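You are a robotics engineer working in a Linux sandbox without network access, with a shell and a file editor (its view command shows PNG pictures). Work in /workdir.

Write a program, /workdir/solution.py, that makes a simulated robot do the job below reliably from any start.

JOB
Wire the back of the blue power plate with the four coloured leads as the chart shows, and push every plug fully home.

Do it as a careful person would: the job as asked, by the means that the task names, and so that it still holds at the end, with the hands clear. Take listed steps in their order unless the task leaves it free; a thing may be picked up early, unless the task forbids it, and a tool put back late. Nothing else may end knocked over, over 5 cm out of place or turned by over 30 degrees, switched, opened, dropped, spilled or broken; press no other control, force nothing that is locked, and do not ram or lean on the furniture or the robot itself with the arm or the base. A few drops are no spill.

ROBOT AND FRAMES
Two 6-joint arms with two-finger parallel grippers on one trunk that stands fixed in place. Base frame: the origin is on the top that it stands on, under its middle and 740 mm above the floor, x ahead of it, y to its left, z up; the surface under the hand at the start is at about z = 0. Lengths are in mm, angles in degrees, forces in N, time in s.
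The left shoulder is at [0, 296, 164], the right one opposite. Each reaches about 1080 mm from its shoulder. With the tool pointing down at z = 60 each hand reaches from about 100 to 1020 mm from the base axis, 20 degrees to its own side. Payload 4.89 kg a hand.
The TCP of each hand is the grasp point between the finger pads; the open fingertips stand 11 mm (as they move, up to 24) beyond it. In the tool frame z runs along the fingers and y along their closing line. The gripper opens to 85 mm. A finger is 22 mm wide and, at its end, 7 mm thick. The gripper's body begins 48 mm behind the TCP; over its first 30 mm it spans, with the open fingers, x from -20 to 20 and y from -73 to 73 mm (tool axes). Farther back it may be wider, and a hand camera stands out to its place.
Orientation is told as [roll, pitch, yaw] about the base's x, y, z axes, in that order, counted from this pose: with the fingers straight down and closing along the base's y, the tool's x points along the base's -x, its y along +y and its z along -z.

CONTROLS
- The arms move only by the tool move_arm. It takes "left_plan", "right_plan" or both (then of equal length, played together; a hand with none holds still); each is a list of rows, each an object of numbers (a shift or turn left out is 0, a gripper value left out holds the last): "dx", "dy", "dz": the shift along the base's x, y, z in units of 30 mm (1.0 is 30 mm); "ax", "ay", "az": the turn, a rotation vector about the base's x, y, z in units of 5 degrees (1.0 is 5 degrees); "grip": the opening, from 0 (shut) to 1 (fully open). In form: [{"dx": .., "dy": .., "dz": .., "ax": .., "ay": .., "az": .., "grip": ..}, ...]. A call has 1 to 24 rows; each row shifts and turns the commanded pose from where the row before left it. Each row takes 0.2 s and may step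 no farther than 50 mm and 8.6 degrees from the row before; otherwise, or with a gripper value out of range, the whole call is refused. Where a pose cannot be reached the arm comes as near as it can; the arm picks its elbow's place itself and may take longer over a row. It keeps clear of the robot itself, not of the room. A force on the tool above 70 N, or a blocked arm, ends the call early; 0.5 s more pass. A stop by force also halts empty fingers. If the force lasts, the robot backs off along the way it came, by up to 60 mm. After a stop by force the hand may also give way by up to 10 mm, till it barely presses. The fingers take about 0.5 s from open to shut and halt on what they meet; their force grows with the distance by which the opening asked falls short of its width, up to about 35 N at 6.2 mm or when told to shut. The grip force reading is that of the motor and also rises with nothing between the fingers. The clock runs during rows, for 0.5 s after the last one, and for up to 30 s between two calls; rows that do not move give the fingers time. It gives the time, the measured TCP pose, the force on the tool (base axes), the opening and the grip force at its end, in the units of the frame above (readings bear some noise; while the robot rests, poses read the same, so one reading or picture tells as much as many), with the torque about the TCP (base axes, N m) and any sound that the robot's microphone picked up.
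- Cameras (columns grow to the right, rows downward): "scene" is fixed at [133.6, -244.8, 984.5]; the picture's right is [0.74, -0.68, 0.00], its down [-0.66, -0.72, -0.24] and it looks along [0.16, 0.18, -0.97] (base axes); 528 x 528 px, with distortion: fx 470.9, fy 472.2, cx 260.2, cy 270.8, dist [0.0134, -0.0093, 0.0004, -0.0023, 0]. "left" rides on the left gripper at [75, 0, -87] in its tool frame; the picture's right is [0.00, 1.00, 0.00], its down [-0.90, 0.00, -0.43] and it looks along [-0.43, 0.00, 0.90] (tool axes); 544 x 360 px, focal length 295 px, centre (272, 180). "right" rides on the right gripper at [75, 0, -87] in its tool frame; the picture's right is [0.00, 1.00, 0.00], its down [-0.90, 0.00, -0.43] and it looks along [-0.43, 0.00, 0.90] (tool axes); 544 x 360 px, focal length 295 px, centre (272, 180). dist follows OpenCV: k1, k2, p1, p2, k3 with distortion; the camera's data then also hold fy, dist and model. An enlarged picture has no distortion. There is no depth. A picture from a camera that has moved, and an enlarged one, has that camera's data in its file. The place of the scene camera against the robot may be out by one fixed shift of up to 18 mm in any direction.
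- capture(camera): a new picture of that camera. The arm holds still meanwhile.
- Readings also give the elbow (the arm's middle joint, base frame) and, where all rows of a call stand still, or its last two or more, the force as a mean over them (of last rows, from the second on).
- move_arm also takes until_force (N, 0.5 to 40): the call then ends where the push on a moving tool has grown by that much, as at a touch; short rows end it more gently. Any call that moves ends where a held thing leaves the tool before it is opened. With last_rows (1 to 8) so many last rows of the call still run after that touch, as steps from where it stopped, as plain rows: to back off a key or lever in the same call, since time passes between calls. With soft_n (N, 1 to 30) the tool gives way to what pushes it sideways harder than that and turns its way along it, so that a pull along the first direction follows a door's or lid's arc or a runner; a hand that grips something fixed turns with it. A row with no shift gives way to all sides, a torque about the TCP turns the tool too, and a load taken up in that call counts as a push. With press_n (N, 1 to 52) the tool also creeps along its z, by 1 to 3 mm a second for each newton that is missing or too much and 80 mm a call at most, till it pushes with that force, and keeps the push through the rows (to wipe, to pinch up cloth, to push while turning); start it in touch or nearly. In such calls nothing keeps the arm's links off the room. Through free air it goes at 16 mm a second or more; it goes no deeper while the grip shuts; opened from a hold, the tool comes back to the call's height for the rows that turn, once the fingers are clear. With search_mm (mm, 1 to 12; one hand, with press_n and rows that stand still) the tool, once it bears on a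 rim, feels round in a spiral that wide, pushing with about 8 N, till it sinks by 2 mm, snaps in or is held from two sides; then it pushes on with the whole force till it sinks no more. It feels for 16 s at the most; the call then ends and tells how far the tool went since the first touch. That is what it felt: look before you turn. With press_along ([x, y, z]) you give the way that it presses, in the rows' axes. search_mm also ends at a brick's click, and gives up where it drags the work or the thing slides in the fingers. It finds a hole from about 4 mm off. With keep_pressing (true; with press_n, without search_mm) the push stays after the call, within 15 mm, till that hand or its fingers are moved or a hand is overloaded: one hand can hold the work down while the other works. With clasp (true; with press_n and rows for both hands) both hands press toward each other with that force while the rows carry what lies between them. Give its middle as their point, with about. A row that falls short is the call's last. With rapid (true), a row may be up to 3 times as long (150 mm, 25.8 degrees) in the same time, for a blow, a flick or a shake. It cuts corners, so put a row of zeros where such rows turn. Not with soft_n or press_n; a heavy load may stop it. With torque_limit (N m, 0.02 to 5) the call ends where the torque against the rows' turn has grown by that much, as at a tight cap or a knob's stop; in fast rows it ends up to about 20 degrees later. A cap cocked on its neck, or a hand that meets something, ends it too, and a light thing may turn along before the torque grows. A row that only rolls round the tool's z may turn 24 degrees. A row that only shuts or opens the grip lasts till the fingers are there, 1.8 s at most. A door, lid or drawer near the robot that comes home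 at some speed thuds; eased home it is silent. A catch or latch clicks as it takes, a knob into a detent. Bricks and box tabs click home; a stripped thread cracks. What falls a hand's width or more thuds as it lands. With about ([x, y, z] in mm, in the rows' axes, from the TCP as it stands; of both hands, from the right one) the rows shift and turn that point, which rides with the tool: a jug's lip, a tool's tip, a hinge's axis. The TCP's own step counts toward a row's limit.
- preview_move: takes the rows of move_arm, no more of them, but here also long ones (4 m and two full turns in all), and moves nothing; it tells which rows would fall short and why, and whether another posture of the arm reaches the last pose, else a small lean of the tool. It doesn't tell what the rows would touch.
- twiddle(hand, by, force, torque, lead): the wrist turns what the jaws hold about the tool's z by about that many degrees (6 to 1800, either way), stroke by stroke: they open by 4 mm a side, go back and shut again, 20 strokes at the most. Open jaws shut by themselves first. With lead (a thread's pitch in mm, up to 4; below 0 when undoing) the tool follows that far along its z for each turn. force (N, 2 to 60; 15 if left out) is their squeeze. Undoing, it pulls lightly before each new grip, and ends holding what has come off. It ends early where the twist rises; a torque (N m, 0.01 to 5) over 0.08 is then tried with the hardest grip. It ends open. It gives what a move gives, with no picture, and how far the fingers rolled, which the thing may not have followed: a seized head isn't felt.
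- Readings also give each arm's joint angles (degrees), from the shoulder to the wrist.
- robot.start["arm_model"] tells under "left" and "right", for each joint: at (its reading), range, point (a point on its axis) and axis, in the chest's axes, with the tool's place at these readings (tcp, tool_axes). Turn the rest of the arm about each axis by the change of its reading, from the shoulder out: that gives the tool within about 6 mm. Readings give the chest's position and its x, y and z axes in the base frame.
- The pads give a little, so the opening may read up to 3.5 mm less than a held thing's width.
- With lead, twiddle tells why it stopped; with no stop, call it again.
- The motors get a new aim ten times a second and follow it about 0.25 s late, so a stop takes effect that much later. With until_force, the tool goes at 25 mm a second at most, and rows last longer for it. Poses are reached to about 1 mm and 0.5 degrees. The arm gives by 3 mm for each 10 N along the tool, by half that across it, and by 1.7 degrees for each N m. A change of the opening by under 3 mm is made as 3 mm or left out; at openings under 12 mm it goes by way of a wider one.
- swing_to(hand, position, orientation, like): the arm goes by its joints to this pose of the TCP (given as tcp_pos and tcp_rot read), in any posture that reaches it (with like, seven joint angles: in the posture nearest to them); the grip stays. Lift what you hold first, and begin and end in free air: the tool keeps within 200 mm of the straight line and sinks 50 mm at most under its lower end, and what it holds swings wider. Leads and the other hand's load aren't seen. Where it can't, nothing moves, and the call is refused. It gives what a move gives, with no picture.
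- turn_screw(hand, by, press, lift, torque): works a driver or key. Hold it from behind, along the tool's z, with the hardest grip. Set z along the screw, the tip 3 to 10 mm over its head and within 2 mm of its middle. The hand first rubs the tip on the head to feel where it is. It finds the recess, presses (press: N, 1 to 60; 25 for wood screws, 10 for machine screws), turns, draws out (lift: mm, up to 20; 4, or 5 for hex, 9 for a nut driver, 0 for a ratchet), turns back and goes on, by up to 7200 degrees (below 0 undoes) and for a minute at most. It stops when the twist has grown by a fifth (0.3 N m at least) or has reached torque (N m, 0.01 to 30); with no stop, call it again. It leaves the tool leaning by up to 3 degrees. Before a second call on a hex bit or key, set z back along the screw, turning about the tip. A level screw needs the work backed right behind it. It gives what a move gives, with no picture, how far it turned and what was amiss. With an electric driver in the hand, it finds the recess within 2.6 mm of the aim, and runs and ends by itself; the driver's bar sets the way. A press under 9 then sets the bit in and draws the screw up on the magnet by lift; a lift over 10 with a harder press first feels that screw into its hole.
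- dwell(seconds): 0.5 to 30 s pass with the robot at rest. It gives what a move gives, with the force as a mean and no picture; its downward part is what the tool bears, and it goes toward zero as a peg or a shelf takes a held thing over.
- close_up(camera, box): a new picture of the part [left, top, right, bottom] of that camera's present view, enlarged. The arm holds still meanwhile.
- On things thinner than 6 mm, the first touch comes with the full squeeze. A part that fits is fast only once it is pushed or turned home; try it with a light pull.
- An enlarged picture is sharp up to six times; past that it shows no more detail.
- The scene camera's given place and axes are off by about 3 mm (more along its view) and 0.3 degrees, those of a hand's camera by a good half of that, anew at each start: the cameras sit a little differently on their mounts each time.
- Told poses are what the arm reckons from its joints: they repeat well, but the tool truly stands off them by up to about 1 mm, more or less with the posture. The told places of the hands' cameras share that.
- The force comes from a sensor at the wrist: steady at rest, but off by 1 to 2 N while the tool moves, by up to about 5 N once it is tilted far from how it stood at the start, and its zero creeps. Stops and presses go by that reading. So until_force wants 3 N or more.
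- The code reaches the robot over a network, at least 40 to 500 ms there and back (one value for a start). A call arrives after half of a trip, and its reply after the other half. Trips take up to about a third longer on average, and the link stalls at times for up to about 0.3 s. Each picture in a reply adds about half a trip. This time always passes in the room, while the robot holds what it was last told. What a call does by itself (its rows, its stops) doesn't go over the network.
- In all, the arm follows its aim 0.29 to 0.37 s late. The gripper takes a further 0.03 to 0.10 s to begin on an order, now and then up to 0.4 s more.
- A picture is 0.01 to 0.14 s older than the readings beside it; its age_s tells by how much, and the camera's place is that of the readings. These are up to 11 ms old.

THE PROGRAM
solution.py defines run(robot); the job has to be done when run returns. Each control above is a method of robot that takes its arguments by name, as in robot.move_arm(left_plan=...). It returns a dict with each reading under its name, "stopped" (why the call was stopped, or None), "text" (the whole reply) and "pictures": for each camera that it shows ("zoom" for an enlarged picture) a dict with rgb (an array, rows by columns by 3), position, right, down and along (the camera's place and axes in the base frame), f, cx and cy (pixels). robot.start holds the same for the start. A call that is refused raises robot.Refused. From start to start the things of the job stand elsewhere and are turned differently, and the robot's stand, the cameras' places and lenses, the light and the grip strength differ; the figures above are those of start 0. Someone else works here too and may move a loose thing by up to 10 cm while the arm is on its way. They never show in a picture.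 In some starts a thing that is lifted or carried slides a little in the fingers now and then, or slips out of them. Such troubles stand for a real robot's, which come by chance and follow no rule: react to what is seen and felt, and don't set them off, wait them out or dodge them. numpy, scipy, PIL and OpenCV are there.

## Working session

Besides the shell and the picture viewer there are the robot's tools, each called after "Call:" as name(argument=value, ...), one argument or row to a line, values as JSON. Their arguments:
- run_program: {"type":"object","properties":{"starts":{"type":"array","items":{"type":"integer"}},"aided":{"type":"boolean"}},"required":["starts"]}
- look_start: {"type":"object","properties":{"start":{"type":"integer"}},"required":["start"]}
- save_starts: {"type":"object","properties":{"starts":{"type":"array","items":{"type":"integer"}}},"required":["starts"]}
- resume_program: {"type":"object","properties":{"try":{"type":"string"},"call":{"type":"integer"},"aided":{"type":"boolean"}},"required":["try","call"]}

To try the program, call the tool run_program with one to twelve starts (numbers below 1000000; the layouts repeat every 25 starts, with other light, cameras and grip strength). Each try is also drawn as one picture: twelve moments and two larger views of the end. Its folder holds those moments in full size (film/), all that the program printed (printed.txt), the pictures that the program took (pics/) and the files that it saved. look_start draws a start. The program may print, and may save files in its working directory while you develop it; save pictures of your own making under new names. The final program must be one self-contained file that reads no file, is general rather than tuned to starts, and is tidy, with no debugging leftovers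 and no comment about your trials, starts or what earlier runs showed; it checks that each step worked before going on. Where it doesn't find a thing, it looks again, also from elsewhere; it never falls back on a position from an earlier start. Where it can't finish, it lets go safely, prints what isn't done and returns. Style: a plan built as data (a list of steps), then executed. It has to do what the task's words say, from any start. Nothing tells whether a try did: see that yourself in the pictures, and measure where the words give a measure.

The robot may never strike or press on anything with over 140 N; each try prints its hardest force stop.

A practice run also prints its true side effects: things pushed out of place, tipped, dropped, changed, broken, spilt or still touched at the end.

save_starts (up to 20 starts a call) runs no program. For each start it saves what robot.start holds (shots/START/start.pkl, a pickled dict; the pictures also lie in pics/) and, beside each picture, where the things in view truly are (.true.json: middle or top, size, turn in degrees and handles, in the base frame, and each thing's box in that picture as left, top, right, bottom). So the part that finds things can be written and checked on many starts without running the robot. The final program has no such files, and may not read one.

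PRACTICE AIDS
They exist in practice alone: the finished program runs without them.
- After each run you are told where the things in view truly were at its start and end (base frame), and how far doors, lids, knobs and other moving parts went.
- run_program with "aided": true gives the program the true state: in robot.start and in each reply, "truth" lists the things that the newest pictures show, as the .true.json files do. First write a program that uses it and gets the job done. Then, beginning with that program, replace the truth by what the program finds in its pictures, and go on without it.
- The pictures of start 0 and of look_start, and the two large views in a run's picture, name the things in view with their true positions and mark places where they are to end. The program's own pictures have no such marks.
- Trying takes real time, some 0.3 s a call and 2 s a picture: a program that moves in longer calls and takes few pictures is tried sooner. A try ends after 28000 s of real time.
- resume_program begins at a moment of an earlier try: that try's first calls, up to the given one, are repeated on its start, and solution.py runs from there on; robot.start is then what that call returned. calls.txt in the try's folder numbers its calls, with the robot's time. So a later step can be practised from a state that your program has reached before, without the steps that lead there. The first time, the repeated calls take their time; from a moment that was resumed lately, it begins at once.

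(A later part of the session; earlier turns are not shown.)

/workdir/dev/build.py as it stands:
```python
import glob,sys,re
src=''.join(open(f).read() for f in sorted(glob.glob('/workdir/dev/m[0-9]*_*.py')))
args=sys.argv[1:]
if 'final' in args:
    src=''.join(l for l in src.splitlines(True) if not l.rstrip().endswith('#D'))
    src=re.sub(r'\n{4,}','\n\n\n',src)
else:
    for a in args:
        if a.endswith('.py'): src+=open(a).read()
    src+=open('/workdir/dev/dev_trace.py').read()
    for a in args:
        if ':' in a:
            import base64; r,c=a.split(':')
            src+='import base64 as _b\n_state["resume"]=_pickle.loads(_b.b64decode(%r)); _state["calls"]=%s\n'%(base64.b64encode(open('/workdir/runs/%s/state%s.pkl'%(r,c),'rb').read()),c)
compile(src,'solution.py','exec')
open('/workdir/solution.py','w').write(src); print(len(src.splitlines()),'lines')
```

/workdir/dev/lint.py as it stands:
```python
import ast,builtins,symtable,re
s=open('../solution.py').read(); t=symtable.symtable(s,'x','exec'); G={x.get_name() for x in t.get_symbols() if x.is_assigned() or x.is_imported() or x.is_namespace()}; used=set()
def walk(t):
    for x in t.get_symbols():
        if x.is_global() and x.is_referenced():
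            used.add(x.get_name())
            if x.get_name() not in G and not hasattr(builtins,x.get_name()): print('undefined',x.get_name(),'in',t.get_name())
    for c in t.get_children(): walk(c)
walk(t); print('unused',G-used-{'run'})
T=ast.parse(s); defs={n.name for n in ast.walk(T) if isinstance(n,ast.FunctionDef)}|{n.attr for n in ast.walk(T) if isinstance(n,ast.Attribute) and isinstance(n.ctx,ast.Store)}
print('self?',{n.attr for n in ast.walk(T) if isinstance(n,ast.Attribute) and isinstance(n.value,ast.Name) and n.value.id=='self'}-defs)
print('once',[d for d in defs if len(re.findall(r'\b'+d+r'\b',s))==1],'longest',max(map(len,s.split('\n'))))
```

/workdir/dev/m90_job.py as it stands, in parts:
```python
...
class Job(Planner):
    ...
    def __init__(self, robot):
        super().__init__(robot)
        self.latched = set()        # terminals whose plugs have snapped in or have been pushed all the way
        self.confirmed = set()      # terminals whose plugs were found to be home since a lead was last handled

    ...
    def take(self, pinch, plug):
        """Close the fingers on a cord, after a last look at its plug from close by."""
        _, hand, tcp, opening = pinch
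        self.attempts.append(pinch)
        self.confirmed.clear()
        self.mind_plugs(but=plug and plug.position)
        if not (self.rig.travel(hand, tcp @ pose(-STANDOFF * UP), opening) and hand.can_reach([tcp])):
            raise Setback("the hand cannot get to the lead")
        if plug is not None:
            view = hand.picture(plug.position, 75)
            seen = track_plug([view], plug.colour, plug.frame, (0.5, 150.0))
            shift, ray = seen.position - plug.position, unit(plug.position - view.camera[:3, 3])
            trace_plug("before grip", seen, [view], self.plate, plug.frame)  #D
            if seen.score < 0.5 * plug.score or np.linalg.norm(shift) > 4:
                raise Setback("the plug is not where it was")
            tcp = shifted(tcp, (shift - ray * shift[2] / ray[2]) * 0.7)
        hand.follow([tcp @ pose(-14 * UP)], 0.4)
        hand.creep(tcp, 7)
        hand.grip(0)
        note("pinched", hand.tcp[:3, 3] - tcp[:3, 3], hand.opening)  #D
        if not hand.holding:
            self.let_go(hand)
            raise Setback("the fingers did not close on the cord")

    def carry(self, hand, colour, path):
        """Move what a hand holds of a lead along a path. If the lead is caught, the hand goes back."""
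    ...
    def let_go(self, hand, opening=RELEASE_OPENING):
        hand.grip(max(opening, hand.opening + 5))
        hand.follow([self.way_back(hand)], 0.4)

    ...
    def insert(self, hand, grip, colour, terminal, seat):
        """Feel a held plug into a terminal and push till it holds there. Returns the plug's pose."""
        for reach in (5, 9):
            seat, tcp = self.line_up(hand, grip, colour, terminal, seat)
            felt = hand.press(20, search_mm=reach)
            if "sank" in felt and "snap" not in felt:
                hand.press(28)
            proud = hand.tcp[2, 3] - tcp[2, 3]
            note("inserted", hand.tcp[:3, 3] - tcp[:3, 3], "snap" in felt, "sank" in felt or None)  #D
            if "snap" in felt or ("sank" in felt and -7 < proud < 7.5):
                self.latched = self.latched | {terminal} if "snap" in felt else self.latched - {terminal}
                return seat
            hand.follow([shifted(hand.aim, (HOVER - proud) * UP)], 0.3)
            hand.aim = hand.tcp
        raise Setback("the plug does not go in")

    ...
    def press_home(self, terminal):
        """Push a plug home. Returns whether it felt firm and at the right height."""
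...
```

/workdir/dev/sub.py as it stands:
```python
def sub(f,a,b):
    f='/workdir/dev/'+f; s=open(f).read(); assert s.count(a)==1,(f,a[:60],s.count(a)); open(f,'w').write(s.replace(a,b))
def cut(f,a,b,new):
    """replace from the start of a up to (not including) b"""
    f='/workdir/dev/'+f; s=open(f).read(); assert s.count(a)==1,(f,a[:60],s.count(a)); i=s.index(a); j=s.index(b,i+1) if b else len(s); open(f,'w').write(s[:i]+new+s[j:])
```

```bash
cd /workdir/dev; cat > e.py <<'E'
from sub import *
f='m90_job.py'
sub(f,'''                self.latched = self.latched | {terminal} if "snap" in felt else self.latched - {terminal}
''','')
sub(f,'''        self.let_go(hand)
        self.press_home(terminal)
''','''        self.let_go(hand)
        self.latched.discard(terminal)
        self.press_home(terminal)
''')
sub(f,"terminals whose plugs have snapped in or have been pushed all the way","terminals whose plugs have been pushed all the way")
E
python3 e.py; python3 build.py; python3 lint.py; cat m87_choose.py
```

```text
2501 lines
unused {'size'}
self? {'CELL', 'SCALE', 'CORNER'}
once ['__getattr__'] longest 280


# ---------------------------------------------------------------- choosing what to do

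class Planner(Bench):
    """Weighs the ways to handle a lead, and moves nothing."""

    def __init__(self, robot):
        super().__init__(robot)
        self.attempts = []          # the pinches that were tried for the plug in work
        self.laid = []              # where that plug has been laid down so far
        self.caught = set()         # the leads that have been caught on something

    def next_terminals(self, colour):
        """Where a lead's next plug may go. A terminal that one arm hardly reaches comes first, while the lead is loose."""
        spans = {name: max(distance(apply(self.plate, TERMINALS[name]), hand.arm.base) for hand in self.hands)
                 for name in self.free_terminals(colour)}
        return [max(spans, key=spans.get)] if max(spans.values()) > 900 else list(spans)

    def leash(self, colour, tcp, plug):
        """How far from its seated plug a lead may be carried if it is pinched at this pose."""
        anchor = self.anchor(colour)
        if anchor is None:
            return np.inf
        rest = 0 if plug is None else lead_length(colour) - 30 - 1.3 * distance(apply(tcp, 20 * UP), plug.position)
        return max(rest, distance(apply(tcp, 20 * UP), anchor[:3, 3]))

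    def spin_at_rest(self, colour, frame):
        anchor = self.anchor(colour)
        return None if anchor is None else easy_spin(frame, anchor)

    def stretches_by(self, plug, length, whole=False):
        """A plug's pin, pieces of its cord up to this far from the plug, and if asked the whole plug."""
        own, pin, body = self.cords_of([plug.colour], [plug.frame]), apply(plug.frame, PIN_LINE), apply(plug.frame, PLUG_CORE)
        line = trace_cord(own, plug.frame, length)
        own = np.vstack([own, line[cdist(line, own).min(axis=1, initial=99) > 3]])
        return ([Stretch(0, pin, (8, 9.5, 5, 2), 5.5, PINCH_SETTINGS, own, body)]
                + [cord_stretch(2.5 + k / 6, line[k:k + 8], np.vstack([own, pin[::2]]), body) for k in range(1, len(line) - 7, 2)]
                + [Stretch(3, apply(plug.frame, middle), (0, -4, 4, -8), 5.5, [(opening, 0, 0)], own[::4], NO_POINTS)
                   for middle, opening in WHOLE_PLUG if whole])

    def stretches_near(self, colour, place):
        """Pieces of a lead's cord around a place."""
        own, stretches = self.cords_of([colour], self.seated.values()), []
        for point in own[np.linalg.norm(own - place, axis=1) < 70]:
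            near = own[np.linalg.norm(own - point, axis=1) < 12]
            middle = near.mean(axis=0)
            _, spread, axes = np.linalg.svd((near - middle) / np.sqrt(len(near)))
            if len(near) > 4 and spread[0] > 5 and spread[1] < 1.6 and all(distance(middle, other.line[4]) > 12 for other in stretches):
                stretches.append(cord_stretch(distance(point, place) / 30, middle + np.outer(np.linspace(-10, 10, 8), axes[0]), own))
        return stretches

    def pinches_of(self, colour, stretches, plug=None, to_pass_on=False):
        self.mind_plugs(but=plug and plug.position)
        others = self.other_cords(colour)

        def cost(tcp, opening):
            repeats = sum(1 + (np.trace(pinch.tcp[:3, :3].T @ tcp[:3, :3]) > 2.7) for pinch in self.attempts
                          if distance(apply(pinch.tcp, 20 * UP), apply(tcp, 20 * UP)) < 15)
            return 2 * cord_price(tcp, opening, others) + 1.2 * repeats

        return list_pinches(self.room, self.hands, stretches, cost, plug if to_pass_on else None)

    def seats_for(self, hand, grip, colour):
        """The seats that a hand can bring a plug to with this grip, the best first."""
        cords = self.other_cords(colour)

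        def surcharge(_, seat):
            tcp = seat @ grip.tool
            return (max(self.room.strain(hand, place, RELEASE_OPENING) for place in (shifted(tcp, -2 * UP), tcp @ pose(-STANDOFF * UP)))
                    + 0.7 * cord_price(tcp, RELEASE_OPENING, cords))

        options = [(price, terminal, seat) for terminal in self.next_terminals(colour)
                   for price, seat in list_seats(self.plate, terminal, self.seated)]
        return [Seat(price, terminal, seat, hand.arm.yaw(seat @ grip.tool), self.spin_at_rest(colour, seat))
                for price, terminal, seat in by_price(options, surcharge)]

    def meeting_spots(self, colour, origin):
        """Places where a plug may change hands: (price, place). A loose lead hangs free there."""
        anchor, terminal, spots = self.anchor(colour), self.next_terminals(colour)[0], []
        for u, v in itertools.product(range(-300, 201, 50), (-150, -110, -55, 0, 55, 110)):
            spot = apply(self.plate, (u, v, lead_length(colour) + HANGING if anchor is None else 150))
            cramp = sum(4 * ramp(distance(spot[:2], hand.arm.base[:2]), 300, 200) for hand in self.hands)
            if anchor is None:
                spots.append((cramp + distance(spot[:2], (420, 0)) / 200 + distance(spot, origin) / 300 + self.room.height(spot) / 40, spot))
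            elif distance(spot, anchor[:3, 3]) < lead_length(colour) - 50:
                way = distance(spot, origin) + distance((u, v, 150), TERMINALS[terminal])
                spots.append((cramp + way / 150 + max(0, 110 - v * cord_side(terminal)) / 70, spot))
        chosen = []
        for price, spot in by_price(spots):
            if all(distance(spot, other) > (130 if anchor is None else 70) for _, other in chosen):
                chosen.append((price, spot))
        return chosen[:10]

    def plan_meeting(self, giver, start, held, colour, spin):
        """The best way for a giver at this pose to hold out a plug that sits like this in its hand; or None."""
        taker, frame, room, options = giver.partner, start @ held, self.room, []
        spots, yaw = self.meeting_spots(colour, frame[:3, 3]), giver.arm.yaw(start)
        for grip in itertools.islice(fitting_grips(held), 4):
            seats = self.seats_for(taker, grip, colour)
            options += [(grip.price + seat.price + price + extra, grip, pose(spot, rotation @ frame[:3, :3]), seats)
                        for seat in seats[:1] for price, rotation in meeting_turns(start, frame @ grip.tool) for extra, spot in spots]

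        def surcharge(grip, goal, seats):
            giving, taking = goal @ inverse(held), goal @ grip.tool
            price = np.inf if taker.arm.joints(taking) is None else room.strain(giver, giving, RELEASE_OPENING)
            if price < np.inf:
                with room.standing(giver, giving, CORD_WIDTH):
                    for back in (0, 2 * STANDOFF):
                        price += 0 if price == np.inf else room.strain(taker, taking @ pose(-back * UP), GRIP_OPENING, 0) / 2
            if price < np.inf:
                swing, onset = giver.arm.yaw(giving) - yaw, taker.arm.yaw(taking)
                price += (min(seat.price + turning_price(seat, onset, spin + swing) for seat in seats) - seats[0].price
                          + abs(swing) / 300 + room.strain(giver, giving @ pose(-2 * STANDOFF * UP), RELEASE_OPENING) / 2)
            return price

        for price, grip, goal, _ in itertools.islice(by_price(options, surcharge, 1.0), 12):
            path = carry_path(room, giver, start, goal @ inverse(held), CORD_WIDTH, self.lifts(colour, start[:3, 3]))
            if path is not None:
                return Meeting(price, grip, goal, spin + giver.arm.yaw(path[-1]) - yaw, path)
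        return None

    def lifts(self, colour, place):
        """Detours that peel a loose lead off the bench from this place. One that has been caught is drawn out lengthwise."""
        length = lead_length(colour)
        if self.anchor(colour) is not None or place[2] > length:
            return [[]]
        far = max([place, *self.spots[colour]], key=lambda spot: distance(spot, place))
        parts = (-0.7, -0.5, -0.3, 0) if colour in self.caught else (0.9, 0.5, 0)
        return [[(*(place + part * (far - place))[:2], z) for z in (0.75 * length, length + HANGING)] for part in parts] + [[]]

    def free_spots(self, colour, cost):
        """Places on the bench where a plug can be laid and taken up again, the best first. cost(places) rates their use."""
        spots = apply(self.plate, lattice(range(-280, 341, 20), range(-230, 181, 15), [6]).reshape(-1, 3))
        room_around = self.room.height(spots, ndimage.distance_transform_edt(self.room.ground < 3) * self.room.CELL)
        prices = (cost(spots) + 3 * ramp(room_around, 65, 25)
                  + 3 * ramp(cdist(spots, self.other_cords(colour)).min(axis=1, initial=99), 55, 10))
        for place in self.laid:
            prices += 2 * ramp(np.linalg.norm(spots - place, axis=1), 80, 30)
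        givers = [taker.partner for taker in self.hands
                  if any(self.seats_for(taker, grip, colour) for grip in GRIPS if grip.price == 0)] or self.hands

        def access(spot):
            prices = [min(8, *(lean / 20 + sum(self.room.strain(giver, pose(spot + z * UP, leaning(giver, spot, lean, yaw)), 22) for z in (30, 140))
                               for lean in (0, 25) for yaw in (0, 120, 240))) for giver in givers]
            return min(prices) + max(prices) / 8

        return (spot for _, spot in by_price(zip(prices[room_around > 24], spots[room_around > 24]), access))

    def paying_out(self, hand, start, end, colour, way):
        """A path on which a hand carries a loose lead hanging free, sets its far plug down that way, and pays it out to this pose."""
        length = lead_length(colour)

        def cost(spots):
            offsets = (spots - end[:3, 3]) * (1, 1, 0)
            spans = np.linalg.norm(offsets, axis=1)
            return np.abs(spans - 0.7 * length) / 45 + np.maximum(0, spans + 40 - length) / 6 + 5 * (1 - unit(offsets) @ way)

        for spot in itertools.islice(self.free_spots(colour, cost), 80):
            for axes in (end[:3, :3], upright(end)[:3, :3]):
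                descent = [pose([*spot[:2], z], axes) for z in (length + HANGING, length - 20)] + [shifted(end, 25 * UP), end]
                if self.room.strain(hand, descent[1], PLUG_WIDTH) < np.inf and self.room.passable(hand, descent[::-1], PLUG_WIDTH):
                    path = carry_path(self.room, hand, start, descent[0], PLUG_WIDTH, self.lifts(colour, start[:3, 3]))
                    if path is not None:
                        note("park", apply(inverse(self.plate), spot).round())  #D
                        return path + descent[1:]
        return carry_path(self.room, hand, start, end, PLUG_WIDTH)

    def plan_delivery(self, taker, start, grip, colour, spin):
        """The best seat for a plug that a taker at this pose holds, and the path to just over it; or None."""
        yaw, anchor = taker.arm.yaw(start), self.anchor(colour)
        for seat in sorted(self.seats_for(taker, grip, colour), key=lambda seat: seat.price + turning_price(seat, yaw, spin))[:8]:
            end, side = shifted(seat.frame @ grip.tool, HOVER * UP), cord_side(seat.terminal)
            if anchor is None:
                slack = apply(self.plate, (np.mean([TERMINALS[name][0] for name in WIRING[colour]]), 150 * side, 0))
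                path = self.paying_out(taker, start, end, colour, heading(bearing(slack - end[:3, 3])))
            else:
                aside = [apply(self.plate, (TERMINALS[seat.terminal][0], side * v, 115)) for v in (150, 115, 80)]
                detours = [[point] for point in aside if distance(point, anchor[:3, 3]) < lead_length(colour) - 45]
                path = carry_path(self.room, taker, start, end, PLUG_WIDTH, detours + [[]])
            if path is not None:
                if anchor is not None: note("twist", round(spin + seat.yaw - yaw - seat.spin))  #D
                return seat, path
        return None

    def plan_laying(self, hand, start, colour, leash):
        """A path on which a hand at this pose lays what it holds of a lead where it can be taken well; or None."""
        anchor, yaw = self.anchor(colour), hand.arm.yaw(start)
        centre = (self.plate if anchor is None else anchor)[:3, 3]

        def cost(spots):
            spans = np.linalg.norm(spots - centre, axis=1)
            prices = np.abs(spans - min(leash, 180)) / 60 + np.linalg.norm(spots - start[:3, 3], axis=1) / 250
            astray = ramp(apply(inverse(self.plate), spots)[:, 1] * cord_side(WIRING[colour][0]), 60, -60)
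            return np.where(spans < leash, prices + (0 if anchor is None else 4) * astray, np.inf)

        def ends_at(spot):
            wanted = yaw + wrap(bearing(spot - centre) - bearing(start[:3, 3] - centre))
            ends = [pose(spot + (finger_reach(0) + 10) * UP, turn(swing * UP) @ upright(start)[:3, :3]) for swing in range(0, 360, 45)]
            ends = [end for end in ends if self.room.strain(hand, end, RELEASE_OPENING) < np.inf]
            return sorted(ends, key=lambda end: abs(hand.arm.yaw(end) - wanted))[:2]

        for end in itertools.islice(itertools.chain.from_iterable(map(ends_at, self.free_spots(colour, cost))), 60):
            inward = np.copysign(1, (centre - end[:3, 3]) @ self.plate[:3, 0]) * self.plate[:3, 0]
            path = (self.paying_out(hand, start, end, colour, inward) if anchor is None
                    else carry_path(self.room, hand, start, end, PLUG_WIDTH))
            if path is not None:
                return path
        return None

    def plan_tug(self, hand, colour, snag, way):
        """The lowest pose to which a hand can pull a lead this way from a snag, with its tail clear of the clutter; or None."""
        for rise, extra, swing in itertools.product(range(30, 81, 10), (90, 45, 0), (0, 30, -30, 60, -60)):
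            run, height = (lead_length(colour) + extra) * heading(rise)[:2]
            goal = pose(snag + run * way + height * UP, turn(swing * UP) @ upright(hand.aim)[:3, :3])
            below = goal[:3, 3] + lattice(range(-30, 31, 15), range(-30, 31, 15), [0]).reshape(-1, 3)
            x, y, _ = apply(inverse(self.chart), below).T
            bare = (self.room.height(below) < 20) | ((np.abs(x) < CHART_HALF_WIDTH + 25) & (y > -30))
            if bare.all() and self.room.passable(hand, [hand.aim, raised(hand.aim, 120), goal], PLUG_WIDTH):
                return goal
        return None

    def lead_in_way(self, colour):
        """Another lead whose loose plug lies where this lead's next plug has to go; or None."""
        if any(self.seats_for(hand, grip, colour) for hand in self.hands for grip in GRIPS if grip.price == 0):
            return None
        holes = [apply(self.plate, TERMINALS[name]) for name in self.next_terminals(colour)]
        return next((other for other, spots in self.spots.items() for spot in spots[:len(self.free_terminals(other))]
                     if other != colour and any(distance(spot, hole) < 40 for hole in holes)), None)

    def choose_pinch(self, plugs):
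        """The best way to go on with one of these plugs: (plug, pinch, meeting), or None. With no meeting it is first laid elsewhere."""
        options = [(pinch.price + 4 * ramp(plug.score, 0.75, 0.5), plug, pinch)
                   for plug in plugs for pinch in self.pinches_of(plug.colour, self.stretches_by(plug, 65), plug, True)]
        best, choice = 35, None
        for price, plug, pinch in by_price(options):
            if price + 3 < best:
                self.mind_plugs(but=plug.position)
                meeting = self.plan_meeting(pinch.hand, pinch.tcp, once_pinched(inverse(pinch.tcp) @ plug.frame), plug.colour,
                                            self.spin_at_rest(plug.colour, plug.frame) or 0)
                if meeting is not None and price + meeting.price < best:
                    best, choice = price + meeting.price, (plug, pinch, meeting)
        if choice is None or choice[1].price > 7.5 + 2 * len(self.laid):
            for price, plug, pinch in by_price((pinch.price, plug, pinch) for plug in plugs
                                               for pinch in self.pinches_of(plug.colour, self.stretches_by(plug, 120, whole=True), plug)):
                self.mind_plugs(but=plug.position)
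                if ((choice is None or price < choice[1].price - 2)
                        and self.plan_laying(pinch.hand, pinch.tcp, plug.colour, self.leash(plug.colour, pinch.tcp, plug))):
                    return plug, pinch, None
        return choice

    def handy_places(self, colour):
        """Points on a lead's cord, first those that lie in the open and far from its seated plug."""
        own, anchor = self.cords_of([colour], self.seated.values()), self.anchor(colour)
        spans = np.linalg.norm(own - (self.plate if anchor is None else anchor)[:3, 3], axis=1)
        prices = 6 * ramp(spans, 300, 400) if anchor is None else 4 * ramp(spans, 160, 40) + 9 * (spans > lead_length(colour))
        prices += 3 * ramp(np.sum(cdist(own, own) < 60, axis=1), 35, 10)
        prices += sum(self.room.height(own + 20 * heading(angle)) > own[:, 2] for angle in range(0, 360, 60))
        for pinch in self.attempts:
            prices += 2 * ramp(np.linalg.norm(own - pinch.tcp[:3, 3], axis=1), 80, 30)
        while prices.min(initial=np.inf) < np.inf:
            place = own[prices.argmin()]
            prices[np.linalg.norm(own - place, axis=1) < 70] = np.inf
            yield place
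```

Call:
run_program(
  starts=[227,228,230,231,232,235,236,241,242,245,246,249],
)

```text
start 227: the program ran to its end; ended at 2192 s after 1218 calls; force stops 0; side effects: none; picture: runs/033_start227/film.png
truly, at the start (base frame, mm): red lead middle [255.0, 75.0, 5.0]; red plug middle [301.0, 105.0, 6.0], turned -23.0 degrees; red plug middle [311.0, 67.0, 6.0], turned 104.0 degrees; green lead middle [553.0, -141.0, 19.0]; green plug middle [503.0, -140.0, 6.0], turned -101.0 degrees; green plug middle [497.0, -250.0, 6.0], turned 27.0 degrees; yellow lead middle [335.0, -364.0, 18.0]; yellow plug middle [293.0, -331.0, 6.0], turned 19.0 degrees; yellow plug middle [297.0, -375.0, 6.0], turned -144.0 degrees; black lead middle [338.0, -366.0, 11.0]; black plug middle [227.0, -350.0, 6.0], turned -161.0 degrees; black plug middle [301.0, -462.0, 6.0], turned -135.0 degrees; wiring chart middle [667.0, -196.0, 133.0], turned -86.0 degrees; clamped power plate middle [374.0, -183.0, 25.0], turned -85.0 degrees; light bulb middle [463.0, 200.0, 41.0], turned -85.0 degrees; shade ring middle [367.0, 157.0, 8.0], turned -85.0 degrees
truly, at the end (base frame, mm): red lead middle [447.0, -150.0, 39.0]; red plug middle [401.0, -93.0, 54.0], turned -102.0 degrees; red plug middle [393.0, -169.0, 54.0], turned -70.0 degrees; green lead middle [413.0, -159.0, 58.0]; green plug middle [400.0, -254.0, 54.0], turned -99.0 degrees; green plug middle [368.0, -96.0, 54.0], turned -131.0 degrees; yellow lead middle [310.0, -196.0, 35.0]; yellow plug middle [362.0, -240.0, 54.0], turned 66.0 degrees; yellow plug middle [355.0, -172.0, 54.0], turned 68.0 degrees; black lead middle [284.0, -182.0, 34.0]; black plug middle [335.0, -98.0, 54.0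], turned 84.0 degrees; black plug middle [365.0, -272.0, 54.0], turned 51.0 degrees

start 228: the program ran to its end; ended at 2191 s after 1064 calls; force stops 0; side effects: none; picture: runs/033_start228/film.png
truly, at the start (base frame, mm): red lead middle [173.0, -4.0, 6.0]; red plug middle [168.0, -103.0, 6.0], turned -98.0 degrees; red plug middle [181.0, -26.0, 9.0], turned -179.0 degrees; green lead middle [497.0, 93.0, 14.0]; green plug middle [524.0, 106.0, 9.0], turned 50.0 degrees; green plug middle [435.0, 43.0, 6.0], turned -159.0 degrees; yellow lead middle [82.0, -235.0, 5.0]; yellow plug middle [86.0, -113.0, 6.0], turned 42.0 degrees; yellow plug middle [125.0, -286.0, 6.0], turned -23.0 degrees; black lead middle [331.0, -399.0, 18.0]; black plug middle [297.0, -363.0, 6.0], turned -70.0 degrees; wiring chart middle [567.0, -154.0, 133.0], turned -100.0 degrees; light bulb middle [450.0, 248.0, 41.0], turned -98.0 degrees; clamped power plate middle [268.0, -113.0, 25.0], turned -98.0 degrees
truly, at the end (base frame, mm): red lead middle [355.0, -61.0, 33.0]; red plug middle [289.0, -103.0, 54.0], turned -87.0 degrees; red plug middle [313.0, -30.0, 54.0], turned -82.0 degrees; green lead middle [302.0, -128.0, 63.0]; green plug middle [276.0, -187.0, 54.0], turned -114.0 degrees; green plug middle [281.0, -26.0, 54.0], turned -144.0 degrees; yellow lead middle [191.0, -137.0, 28.0]; yellow plug middle [243.0, -166.0, 54.0], turned 93.0 degrees; yellow plug middle [251.0, -98.0, 54.0], turned 90.0 degrees; black lead middle [172.0, -92.0, 35.0]; black plug middle [248.0, -21.0, 54.0], turned 71.0 degrees; black plug middle [239.0, -197.0, 54.0], turned 48.0 degrees; fuse board leaflet middle [666.0, 588.0, 133.0], turned -98.0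 degrees; cable bush middle [465.0, 398.0, 11.0], turned -98.0 degrees

start 230: the program ran to its end; ended at 2047 s after 1163 calls; force stops 0; side effects: none; picture: runs/033_start230/film.png
truly, at the start (base frame, mm): red lead middle [236.0, 131.0, 14.0]; red plug middle [260.0, 201.0, 6.0], turned -124.0 degrees; red plug middle [265.0, 161.0, 6.0], turned -31.0 degrees; green lead middle [306.0, 138.0, 24.0]; green plug middle [355.0, 191.0, 7.0], turned 70.0 degrees; green plug middle [230.0, 174.0, 6.0], turned 70.0 degrees; yellow lead middle [269.0, -290.0, 7.0]; yellow plug middle [277.0, -240.0, 6.0], turned -139.0 degrees; yellow plug middle [276.0, -281.0, 6.0], turned 74.0 degrees; black lead middle [154.0, -183.0, 3.0]; black plug middle [178.0, -289.0, 7.0], turned -169.0 degrees; black plug middle [109.0, -42.0, 6.0], turned 24.0 degrees; wiring chart middle [629.0, -46.0, 133.0], turned -82.0 degrees; light bulb middle [410.0, 303.0, 41.0], turned -82.0 degrees; shade ring middle [316.0, 254.0, 8.0], turned -82.0 degrees; clamped power plate middle [343.0, -85.0, 25.0], turned -82.0 degrees
truly, at the end (base frame, mm): red lead middle [384.0, -76.0, 47.0]; red plug middle [364.0, 6.0, 54.0], turned -96.0 degrees; red plug middle [360.0, -71.0, 54.0], turned -64.0 degrees; green lead middle [345.0, -79.0, 58.0]; green plug middle [372.0, -154.0, 54.0], turned -96.0 degrees; green plug middle [332.0, 1.0, 54.0], turned -127.0 degrees; yellow lead middle [279.0, -106.0, 35.0]; yellow plug middle [323.0, -76.0, 54.0], turned 84.0 degrees; yellow plug middle [334.0, -143.0, 54.0], turned 74.0 degrees; black lead middle [292.0, -107.0, 54.0]; black plug middle [340.0, -176.0, 54.0], turned -171.0 degrees; black plug middle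 [298.0, -2.0, 54.0], turned 70.0 degrees

start 231: the program ran to its end; ended at 1857 s after 1125 calls; force stops 0; side effects: none; picture: runs/033_start231/film.png
truly, at the start (base frame, mm): red lead middle [359.0, 190.0, 10.0]; green lead middle [416.0, -51.0, 35.0]; green plug middle [444.0, 54.0, 6.0], turned -75.0 degrees; green plug middle [488.0, -141.0, 7.0], turned -173.0 degrees; yellow lead middle [275.0, -335.0, 9.0]; yellow plug middle [351.0, -433.0, 7.0], turned -108.0 degrees; yellow plug middle [231.0, -224.0, 6.0], turned -132.0 degrees; black lead middle [387.0, -283.0, 24.0]; black plug middle [404.0, -346.0, 6.0], turned -115.0 degrees; black plug middle [353.0, -382.0, 6.0], turned -89.0 degrees; wiring chart middle [635.0, -84.0, 133.0], turned -89.0 degrees; light bulb middle [456.0, 283.0, 41.0], turned -88.0 degrees; cable bush middle [447.0, 372.0, 11.0], turned -88.0 degrees; clamped power plate middle [352.0, -97.0, 25.0], turned -88.0 degrees
truly, at the end (base frame, mm): red lead middle [405.0, -43.0, 52.0]; red plug middle [381.0, -7.0, 54.0], turned -56.0 degrees; red plug middle [370.0, -85.0, 54.0], turned -101.0 degrees; green lead middle [427.0, -76.0, 31.0]; green plug middle [349.0, -9.0, 54.0], turned -73.0 degrees; green plug middle [374.0, -169.0, 54.0], turned -117.0 degrees; yellow lead middle [309.0, -162.0, 59.0]; yellow plug middle [337.0, -154.0, 54.0], turned 89.0 degrees; yellow plug middle [333.0, -87.0, 54.0], turned 149.0 degrees; black lead middle [274.0, -98.0, 36.0]; black plug middle [315.0, -11.0, 54.0], turned 97.0 degrees; black plug middle [339.0, -186.0, 54.0], turned 93.0 degrees; fuse board leaflet middle [609.0, 654.0, 133.0], turned -88.0 degrees; cable bush middle [444.0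, 432.0, 11.0], turned -88.0 degrees

start 232: the program ran to its end; ended at 2687 s after 1392 calls; force stops 0; side effects: none; picture: runs/033_start232/film.png
truly, at the start (base frame, mm): red lead middle [452.0, 150.0, 7.0]; red plug middle [471.0, 78.0, 7.0], turned 31.0 degrees; red plug middle [502.0, 219.0, 7.0], turned -57.0 degrees; green lead middle [400.0, 106.0, 8.0]; green plug middle [351.0, 187.0, 6.0], turned 136.0 degrees; green plug middle [292.0, 84.0, 8.0], turned 163.0 degrees; yellow lead middle [513.0, -423.0, 5.0]; yellow plug middle [450.0, -383.0, 6.0], turned 29.0 degrees; yellow plug middle [511.0, -356.0, 6.0], turned -48.0 degrees; black lead middle [365.0, -206.0, 11.0]; black plug middle [494.0, -254.0, 6.0], turned -39.0 degrees; black plug middle [231.0, -140.0, 6.0], turned 165.0 degrees; wiring chart middle [631.0, -27.0, 133.0], turned -81.0 degrees; light bulb middle [403.0, 322.0, 41.0], turned -81.0 degrees; shade ring middle [310.0, 271.0, 8.0], turned -81.0 degrees
truly, at the end (base frame, mm): red lead middle [357.0, -15.0, 69.0]; red plug middle [363.0, 26.0, 54.0], turned -73.0 degrees; red plug middle [361.0, -51.0, 54.0], turned 10.0 degrees; green lead middle [405.0, -75.0, 43.0]; green plug middle [375.0, -135.0, 54.0], turned -95.0 degrees; green plug middle [331.0, 20.0, 54.0], turned -125.0 degrees; yellow lead middle [275.0, -93.0, 38.0]; yellow plug middle [337.0, -124.0, 54.0], turned 64.0 degrees; yellow plug middle [324.0, -58.0, 54.0], turned 91.0 degrees; black lead middle [271.0, -93.0, 26.0]; black plug middle [298.0, 15.0, 54.0], turned 105.0 degrees; black plug middle [343.0, -157.0, 54.0], turned 146.0 degrees

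start 235: the program ran to its end; ended at 2098 s after 1187 calls; force stops 1, the hardest at 70 N; side effects: none; picture: runs/033_start235/film.png
truly, at the start (base frame, mm): red lead middle [310.0, -242.0, 23.0]; red plug middle [267.0, -165.0, 6.0], turned 170.0 degrees; red plug middle [240.0, -292.0, 6.0], turned -147.0 degrees; green lead middle [299.0, -299.0, 5.0]; green plug middle [370.0, -175.0, 6.0], turned 96.0 degrees; green plug middle [174.0, -375.0, 6.0], turned -170.0 degrees; yellow lead middle [94.0, -735.0, 4.0]; yellow plug middle [83.0, -706.0, 7.0], turned -66.0 degrees; yellow plug middle [189.0, -736.0, 6.0], turned 42.0 degrees; black lead middle [358.0, -623.0, 9.0]; black plug middle [253.0, -741.0, 7.0], turned -114.0 degrees; black plug middle [394.0, -528.0, 6.0], turned 24.0 degrees; light bulb middle [451.0, -91.0, 41.0], turned -96.0 degrees; cable bush middle [455.0, -1.0, 11.0], turned -96.0 degrees; lamp holder middle [366.0, -37.0, 24.0], turned -96.0 degrees; shade ring middle [348.0, -115.0, 8.0], turned -96.0 degrees
truly, at the end (base frame, mm): red lead middle [388.0, -401.0, 31.0]; red plug middle [314.0, -442.0, 54.0], turned -95.0 degrees; red plug middle [336.0, -367.0, 54.0], turned -66.0 degrees; green lead middle [355.0, -445.0, 38.0]; green plug middle [305.0, -526.0, 54.0], turned -98.0 degrees; green plug middle [304.0, -364.0, 54.0], turned -94.0 degrees; yellow lead middle [317.0, -463.0, 53.0]; yellow plug middle [272.0, -505.0, 54.0], turned -60.0 degrees; yellow plug middle [278.0, -437.0, 54.0], turned -47.0 degrees; black lead middle [276.0, -470.0, 54.0]; black plug middle [267.0, -538.0, 54.0], turned 131.0 degrees; black plug middle [271.0, -362.0, 54.0], turned -173.0 degrees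; fuse board leaflet middle [657.0, 255.0, 133.0], turned -96.0 degrees

start 236: the program ran to its end; ended at 1502 s after 877 calls; force stops 0; side effects: none; picture: runs/033_start236/film.png
truly, at the start (base frame, mm): red lead middle [332.0, 32.0, 6.0]; red plug middle [451.0, 43.0, 7.0], turned 57.0 degrees; red plug middle [250.0, -13.0, 6.0], turned 115.0 degrees; green lead middle [406.0, 156.0, 8.0]; green plug middle [340.0, 174.0, 6.0], turned 139.0 degrees; green plug middle [462.0, 85.0, 6.0], turned -137.0 degrees; yellow lead middle [141.0, -226.0, 5.0]; yellow plug middle [210.0, -220.0, 6.0], turned 27.0 degrees; yellow plug middle [207.0, -266.0, 6.0], turned 91.0 degrees; black lead middle [296.0, -213.0, 19.0]; black plug middle [197.0, -167.0, 6.0], turned 136.0 degrees; black plug middle [404.0, -202.0, 6.0], turned 34.0 degrees; wiring chart middle [615.0, -119.0, 133.0], turned -97.0 degrees; clamped power plate middle [327.0, -91.0, 25.0], turned -99.0 degrees; light bulb middle [506.0, 260.0, 41.0], turned -99.0 degrees; shade ring middle [402.0, 241.0, 8.0], turned -99.0 degrees
truly, at the end (base frame, mm): red lead middle [387.0, -60.0, 62.0]; red plug middle [374.0, -9.0, 54.0], turned -84.0 degrees; red plug middle [348.0, -82.0, 54.0], turned -119.0 degrees; green lead middle [381.0, -81.0, 40.0]; green plug middle [334.0, -165.0, 54.0], turned -84.0 degrees; green plug middle [342.0, -5.0, 54.0], turned -144.0 degrees; yellow lead middle [244.0, -98.0, 31.0]; yellow plug middle [310.0, -75.0, 54.0], turned 64.0 degrees; yellow plug middle [301.0, -143.0, 54.0], turned 67.0 degrees; black lead middle [254.0, -87.0, 47.0]; black plug middle [309.0, 2.0, 54.0], turned 63.0 degrees; black plug middle [296.0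, -175.0, 54.0], turned 125.0 degrees; cable bush middle [526.0, 409.0, 11.0], turned -99.0 degrees; cable bush middle [516.0, 349.0, 11.0], turned -99.0 degrees

start 241: the program ran to its end; ended at 2201 s after 1283 calls; force stops 1, the hardest at 70 N; side effects: none; picture: runs/033_start241/film.png
truly, at the start (base frame, mm): red lead middle [426.0, 246.0, 17.0]; red plug middle [509.0, 197.0, 6.0], turned 158.0 degrees; red plug middle [340.0, 215.0, 6.0], turned -170.0 degrees; green lead middle [222.0, 64.0, 5.0]; green plug middle [220.0, -93.0, 6.0], turned 166.0 degrees; green plug middle [284.0, 203.0, 6.0], turned 175.0 degrees; yellow lead middle [426.0, -263.0, 17.0]; yellow plug middle [494.0, -204.0, 6.0], turned -54.0 degrees; yellow plug middle [373.0, -356.0, 6.0], turned -55.0 degrees; black lead middle [370.0, -6.0, 12.0]; black plug middle [245.0, -10.0, 7.0], turned 73.0 degrees; black plug middle [492.0, 14.0, 6.0], turned 63.0 degrees; wiring chart middle [643.0, -174.0, 133.0], turned -92.0 degrees; light bulb middle [484.0, 312.0, 41.0], turned -91.0 degrees; shade ring middle [383.0, 279.0, 8.0], turned -91.0 degrees; clamped power plate middle [356.0, -61.0, 25.0], turned -91.0 degrees
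truly, at the end (base frame, mm): red lead middle [400.0, -29.0, 60.0]; red plug middle [391.0, 27.0, 54.0], turned -70.0 degrees; red plug middle [376.0, -49.0, 54.0], turned -108.0 degrees; green lead middle [414.0, -39.0, 42.0]; green plug middle [374.0, -133.0, 54.0], turned -77.0 degrees; green plug middle [359.0, 28.0, 54.0], turned -46.0 degrees; yellow lead middle [308.0, -93.0, 42.0]; yellow plug middle [339.0, -116.0, 54.0], turned 74.0 degrees; yellow plug middle [338.0, -48.0, 54.0], turned 87.0 degrees; black lead middle [298.0, -56.0, 43.0]; black plug middle [338.0, -148.0, 54.0], turned 45.0 degrees; black plug middle [325.0, 28.0, 54.0], turned 106.0 degrees; light bulb middle [484.0, 312.0, 41.0], turned -91.0 degrees

start 242: the program ran to its end; ended at 3297 s after 2027 calls; force stops 0; side effects: none; picture: runs/033_start242/film.png
truly, at the start (base frame, mm): red lead middle [356.0, -365.0, 12.0]; red plug middle [446.0, -452.0, 8.0], turned -70.0 degrees; red plug middle [244.0, -312.0, 6.0], turned -119.0 degrees; green lead middle [278.0, -394.0, 9.0]; green plug middle [191.0, -521.0, 6.0], turned 87.0 degrees; green plug middle [398.0, -347.0, 8.0], turned 44.0 degrees; yellow lead middle [193.0, -820.0, 20.0]; yellow plug middle [135.0, -775.0, 6.0], turned -1.0 degrees; yellow plug middle [197.0, -790.0, 6.0], turned -113.0 degrees; black lead middle [466.0, -685.0, 5.0]; black plug middle [464.0, -588.0, 7.0], turned 9.0 degrees; black plug middle [456.0, -651.0, 9.0], turned 41.0 degrees; light bulb middle [459.0, -141.0, 41.0], turned -90.0 degrees; cable bush middle [454.0, -51.0, 11.0], turned -90.0 degrees; cable bush middle [454.0, 9.0, 11.0], turned -90.0 degrees; voltmeter middle [369.0, -6.0, 17.0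], turned -110.0 degrees
truly, at the end (base frame, mm): red lead middle [387.0, -414.0, 38.0]; red plug middle [372.0, -428.0, 54.0], turned -28.0 degrees; red plug middle [358.0, -504.0, 54.0], turned -73.0 degrees; green lead middle [405.0, -503.0, 57.0]; green plug middle [340.0, -428.0, 54.0], turned -63.0 degrees; green plug middle [356.0, -589.0, 54.0], turned 138.0 degrees; yellow lead middle [346.0, -570.0, 58.0]; yellow plug middle [322.0, -572.0, 54.0], turned 94.0 degrees; yellow plug middle [321.0, -505.0, 54.0], turned -174.0 degrees; black lead middle [318.0, -498.0, 65.0]; black plug middle [306.0, -429.0, 54.0], turned 134.0 degrees; black plug middle [322.0, -604.0, 54.0], turned 91.0 degrees; fuse board leaflet middle [628.0, 224.0, 133.0], turned -90.0 degrees

start 245: the program ran to its end; ended at 1775 s after 1078 calls; force stops 0; side effects: none; picture: runs/033_start245/film.png
truly, at the start (base frame, mm): red lead middle [329.0, 140.0, 5.0]; red plug middle [230.0, 165.0, 11.0], turned -82.0 degrees; red plug middle [423.0, 93.0, 7.0], turned -101.0 degrees; green lead middle [364.0, 252.0, 10.0]; green plug middle [300.0, 290.0, 6.0], turned 146.0 degrees; green plug middle [402.0, 152.0, 6.0], turned 161.0 degrees; yellow lead middle [295.0, -243.0, 12.0]; yellow plug middle [282.0, -162.0, 6.0], turned -124.0 degrees; yellow plug middle [288.0, -200.0, 6.0], turned 164.0 degrees; black lead middle [225.0, -112.0, 3.0]; black plug middle [298.0, -272.0, 6.0], turned 109.0 degrees; black plug middle [181.0, 42.0, 6.0], turned -89.0 degrees; wiring chart middle [638.0, -49.0, 133.0], turned -78.0 degrees; light bulb middle [389.0, 389.0, 41.0], turned -79.0 degrees; clamped power plate middle [341.0, -2.0, 25.0],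 turned -79.0 degrees; cable bush middle [368.0, 476.0, 11.0], turned -79.0 degrees
truly, at the end (base frame, mm): red lead middle [399.0, 61.0, 47.0]; red plug middle [357.0, 13.0, 54.0], turned -96.0 degrees; red plug middle [357.0, 91.0, 54.0], turned -66.0 degrees; green lead middle [359.0, 30.0, 56.0]; green plug middle [326.0, 84.0, 54.0], turned -124.0 degrees; green plug middle [373.0, -69.0, 54.0], turned -92.0 degrees; yellow lead middle [291.0, -73.0, 33.0]; yellow plug middle [321.0, 6.0, 54.0], turned 156.0 degrees; yellow plug middle [335.0, -60.0, 54.0], turned 89.0 degrees; black lead middle [275.0, -31.0, 34.0]; black plug middle [341.0, -91.0, 54.0], turned 61.0 degrees; black plug middle [292.0, 78.0, 54.0], turned 97.0 degrees

start 246: the program ran to its end; ended at 1545 s after 923 calls; force stops 0; side effects: none; picture: runs/033_start246/film.png
truly, at the start (base frame, mm): red lead middle [457.0, -122.0, 4.0]; red plug middle [483.0, -8.0, 9.0], turned 48.0 degrees; red plug middle [453.0, -242.0, 6.0], turned 86.0 degrees; green lead middle [365.0, 68.0, 8.0]; green plug middle [392.0, 88.0, 9.0], turned 56.0 degrees; yellow lead middle [199.0, -303.0, 14.0]; yellow plug middle [235.0, -332.0, 6.0], turned -169.0 degrees; yellow plug middle [229.0, -372.0, 6.0], turned -112.0 degrees; black lead middle [337.0, -433.0, 15.0]; black plug middle [305.0, -480.0, 6.0], turned -34.0 degrees; black plug middle [400.0, -526.0, 6.0], turned 116.0 degrees; light bulb middle [493.0, 168.0, 41.0], turned -95.0 degrees; shade ring middle [390.0, 142.0, 8.0], turned -95.0 degrees; clamped power plate middle [339.0, -194.0, 25.0], turned -95.0 degrees; selector knob middle [297.0, 152.0, 11.0], turned -70.0 degrees; wiring chart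 middle [627.0, -222.0, 133.0], turned -94.0 degrees
truly, at the end (base frame, mm): red lead middle [375.0, -119.0, 47.0]; red plug middle [381.0, -110.0, 54.0], turned -82.0 degrees; red plug middle [358.0, -184.0, 54.0], turned 70.0 degrees; green lead middle [340.0, -174.0, 53.0]; green plug middle [352.0, -268.0, 54.0], turned -80.0 degrees; green plug middle [347.0, -107.0, 54.0], turned 129.0 degrees; yellow lead middle [284.0, -170.0, 33.0]; yellow plug middle [322.0, -181.0, 54.0], turned 85.0 degrees; yellow plug middle [318.0, -248.0, 54.0], turned 54.0 degrees; black lead middle [262.0, -199.0, 39.0]; black plug middle [315.0, -280.0, 54.0], turned 39.0 degrees; black plug middle [315.0, -104.0, 54.0], turned 89.0 degrees; fuse board leaflet middle [695.0, 516.0, 133.0], turned -95.0 degrees

start 249: the program ran to its end; ended at 1636 s after 1021 calls; force stops 0; side effects: none; picture: runs/033_start249/film.png
truly, at the start (base frame, mm): red lead middle [206.0, -68.0, 12.0]; red plug middle [246.0, -135.0, 6.0], turned -140.0 degrees; red plug middle [257.0, 39.0, 6.0], turned 45.0 degrees; green lead middle [426.0, 65.0, 4.0]; green plug middle [292.0, 133.0, 6.0], turned 145.0 degrees; green plug middle [471.0, -70.0, 6.0], turned -40.0 degrees; yellow lead middle [252.0, -370.0, 12.0]; yellow plug middle [291.0, -294.0, 6.0], turned -160.0 degrees; yellow plug middle [296.0, -335.0, 6.0], turned 170.0 degrees; black lead middle [479.0, -379.0, 5.0]; black plug middle [437.0, -398.0, 6.0], turned -35.0 degrees; black plug middle [387.0, -422.0, 6.0], turned 6.0 degrees; wiring chart middle [662.0, -155.0, 133.0], turned -85.0 degrees; light bulb middle [457.0, 244.0, 41.0], turned -85.0 degrees; clamped power plate middle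 [374.0, -146.0, 25.0], turned -86.0 degrees; shade ring middle [360.0, 201.0, 8.0], turned -85.0 degrees
truly, at the end (base frame, mm): red lead middle [444.0, -123.0, 35.0]; red plug middle [393.0, -133.0, 54.0], turned -87.0 degrees; red plug middle [402.0, -57.0, 54.0], turned -102.0 degrees; green lead middle [361.0, -101.0, 71.0]; green plug middle [398.0, -216.0, 54.0], turned -3.0 degrees; green plug middle [370.0, -59.0, 54.0], turned -85.0 degrees; yellow lead middle [343.0, -153.0, 48.0]; yellow plug middle [362.0, -204.0, 54.0], turned 87.0 degrees; yellow plug middle [357.0, -137.0, 54.0], turned -148.0 degrees; black lead middle [297.0, -154.0, 59.0]; black plug middle [365.0, -235.0, 54.0], turned 41.0 degrees; black plug middle [336.0, -61.0, 54.0], turned 85.0 degrees
```

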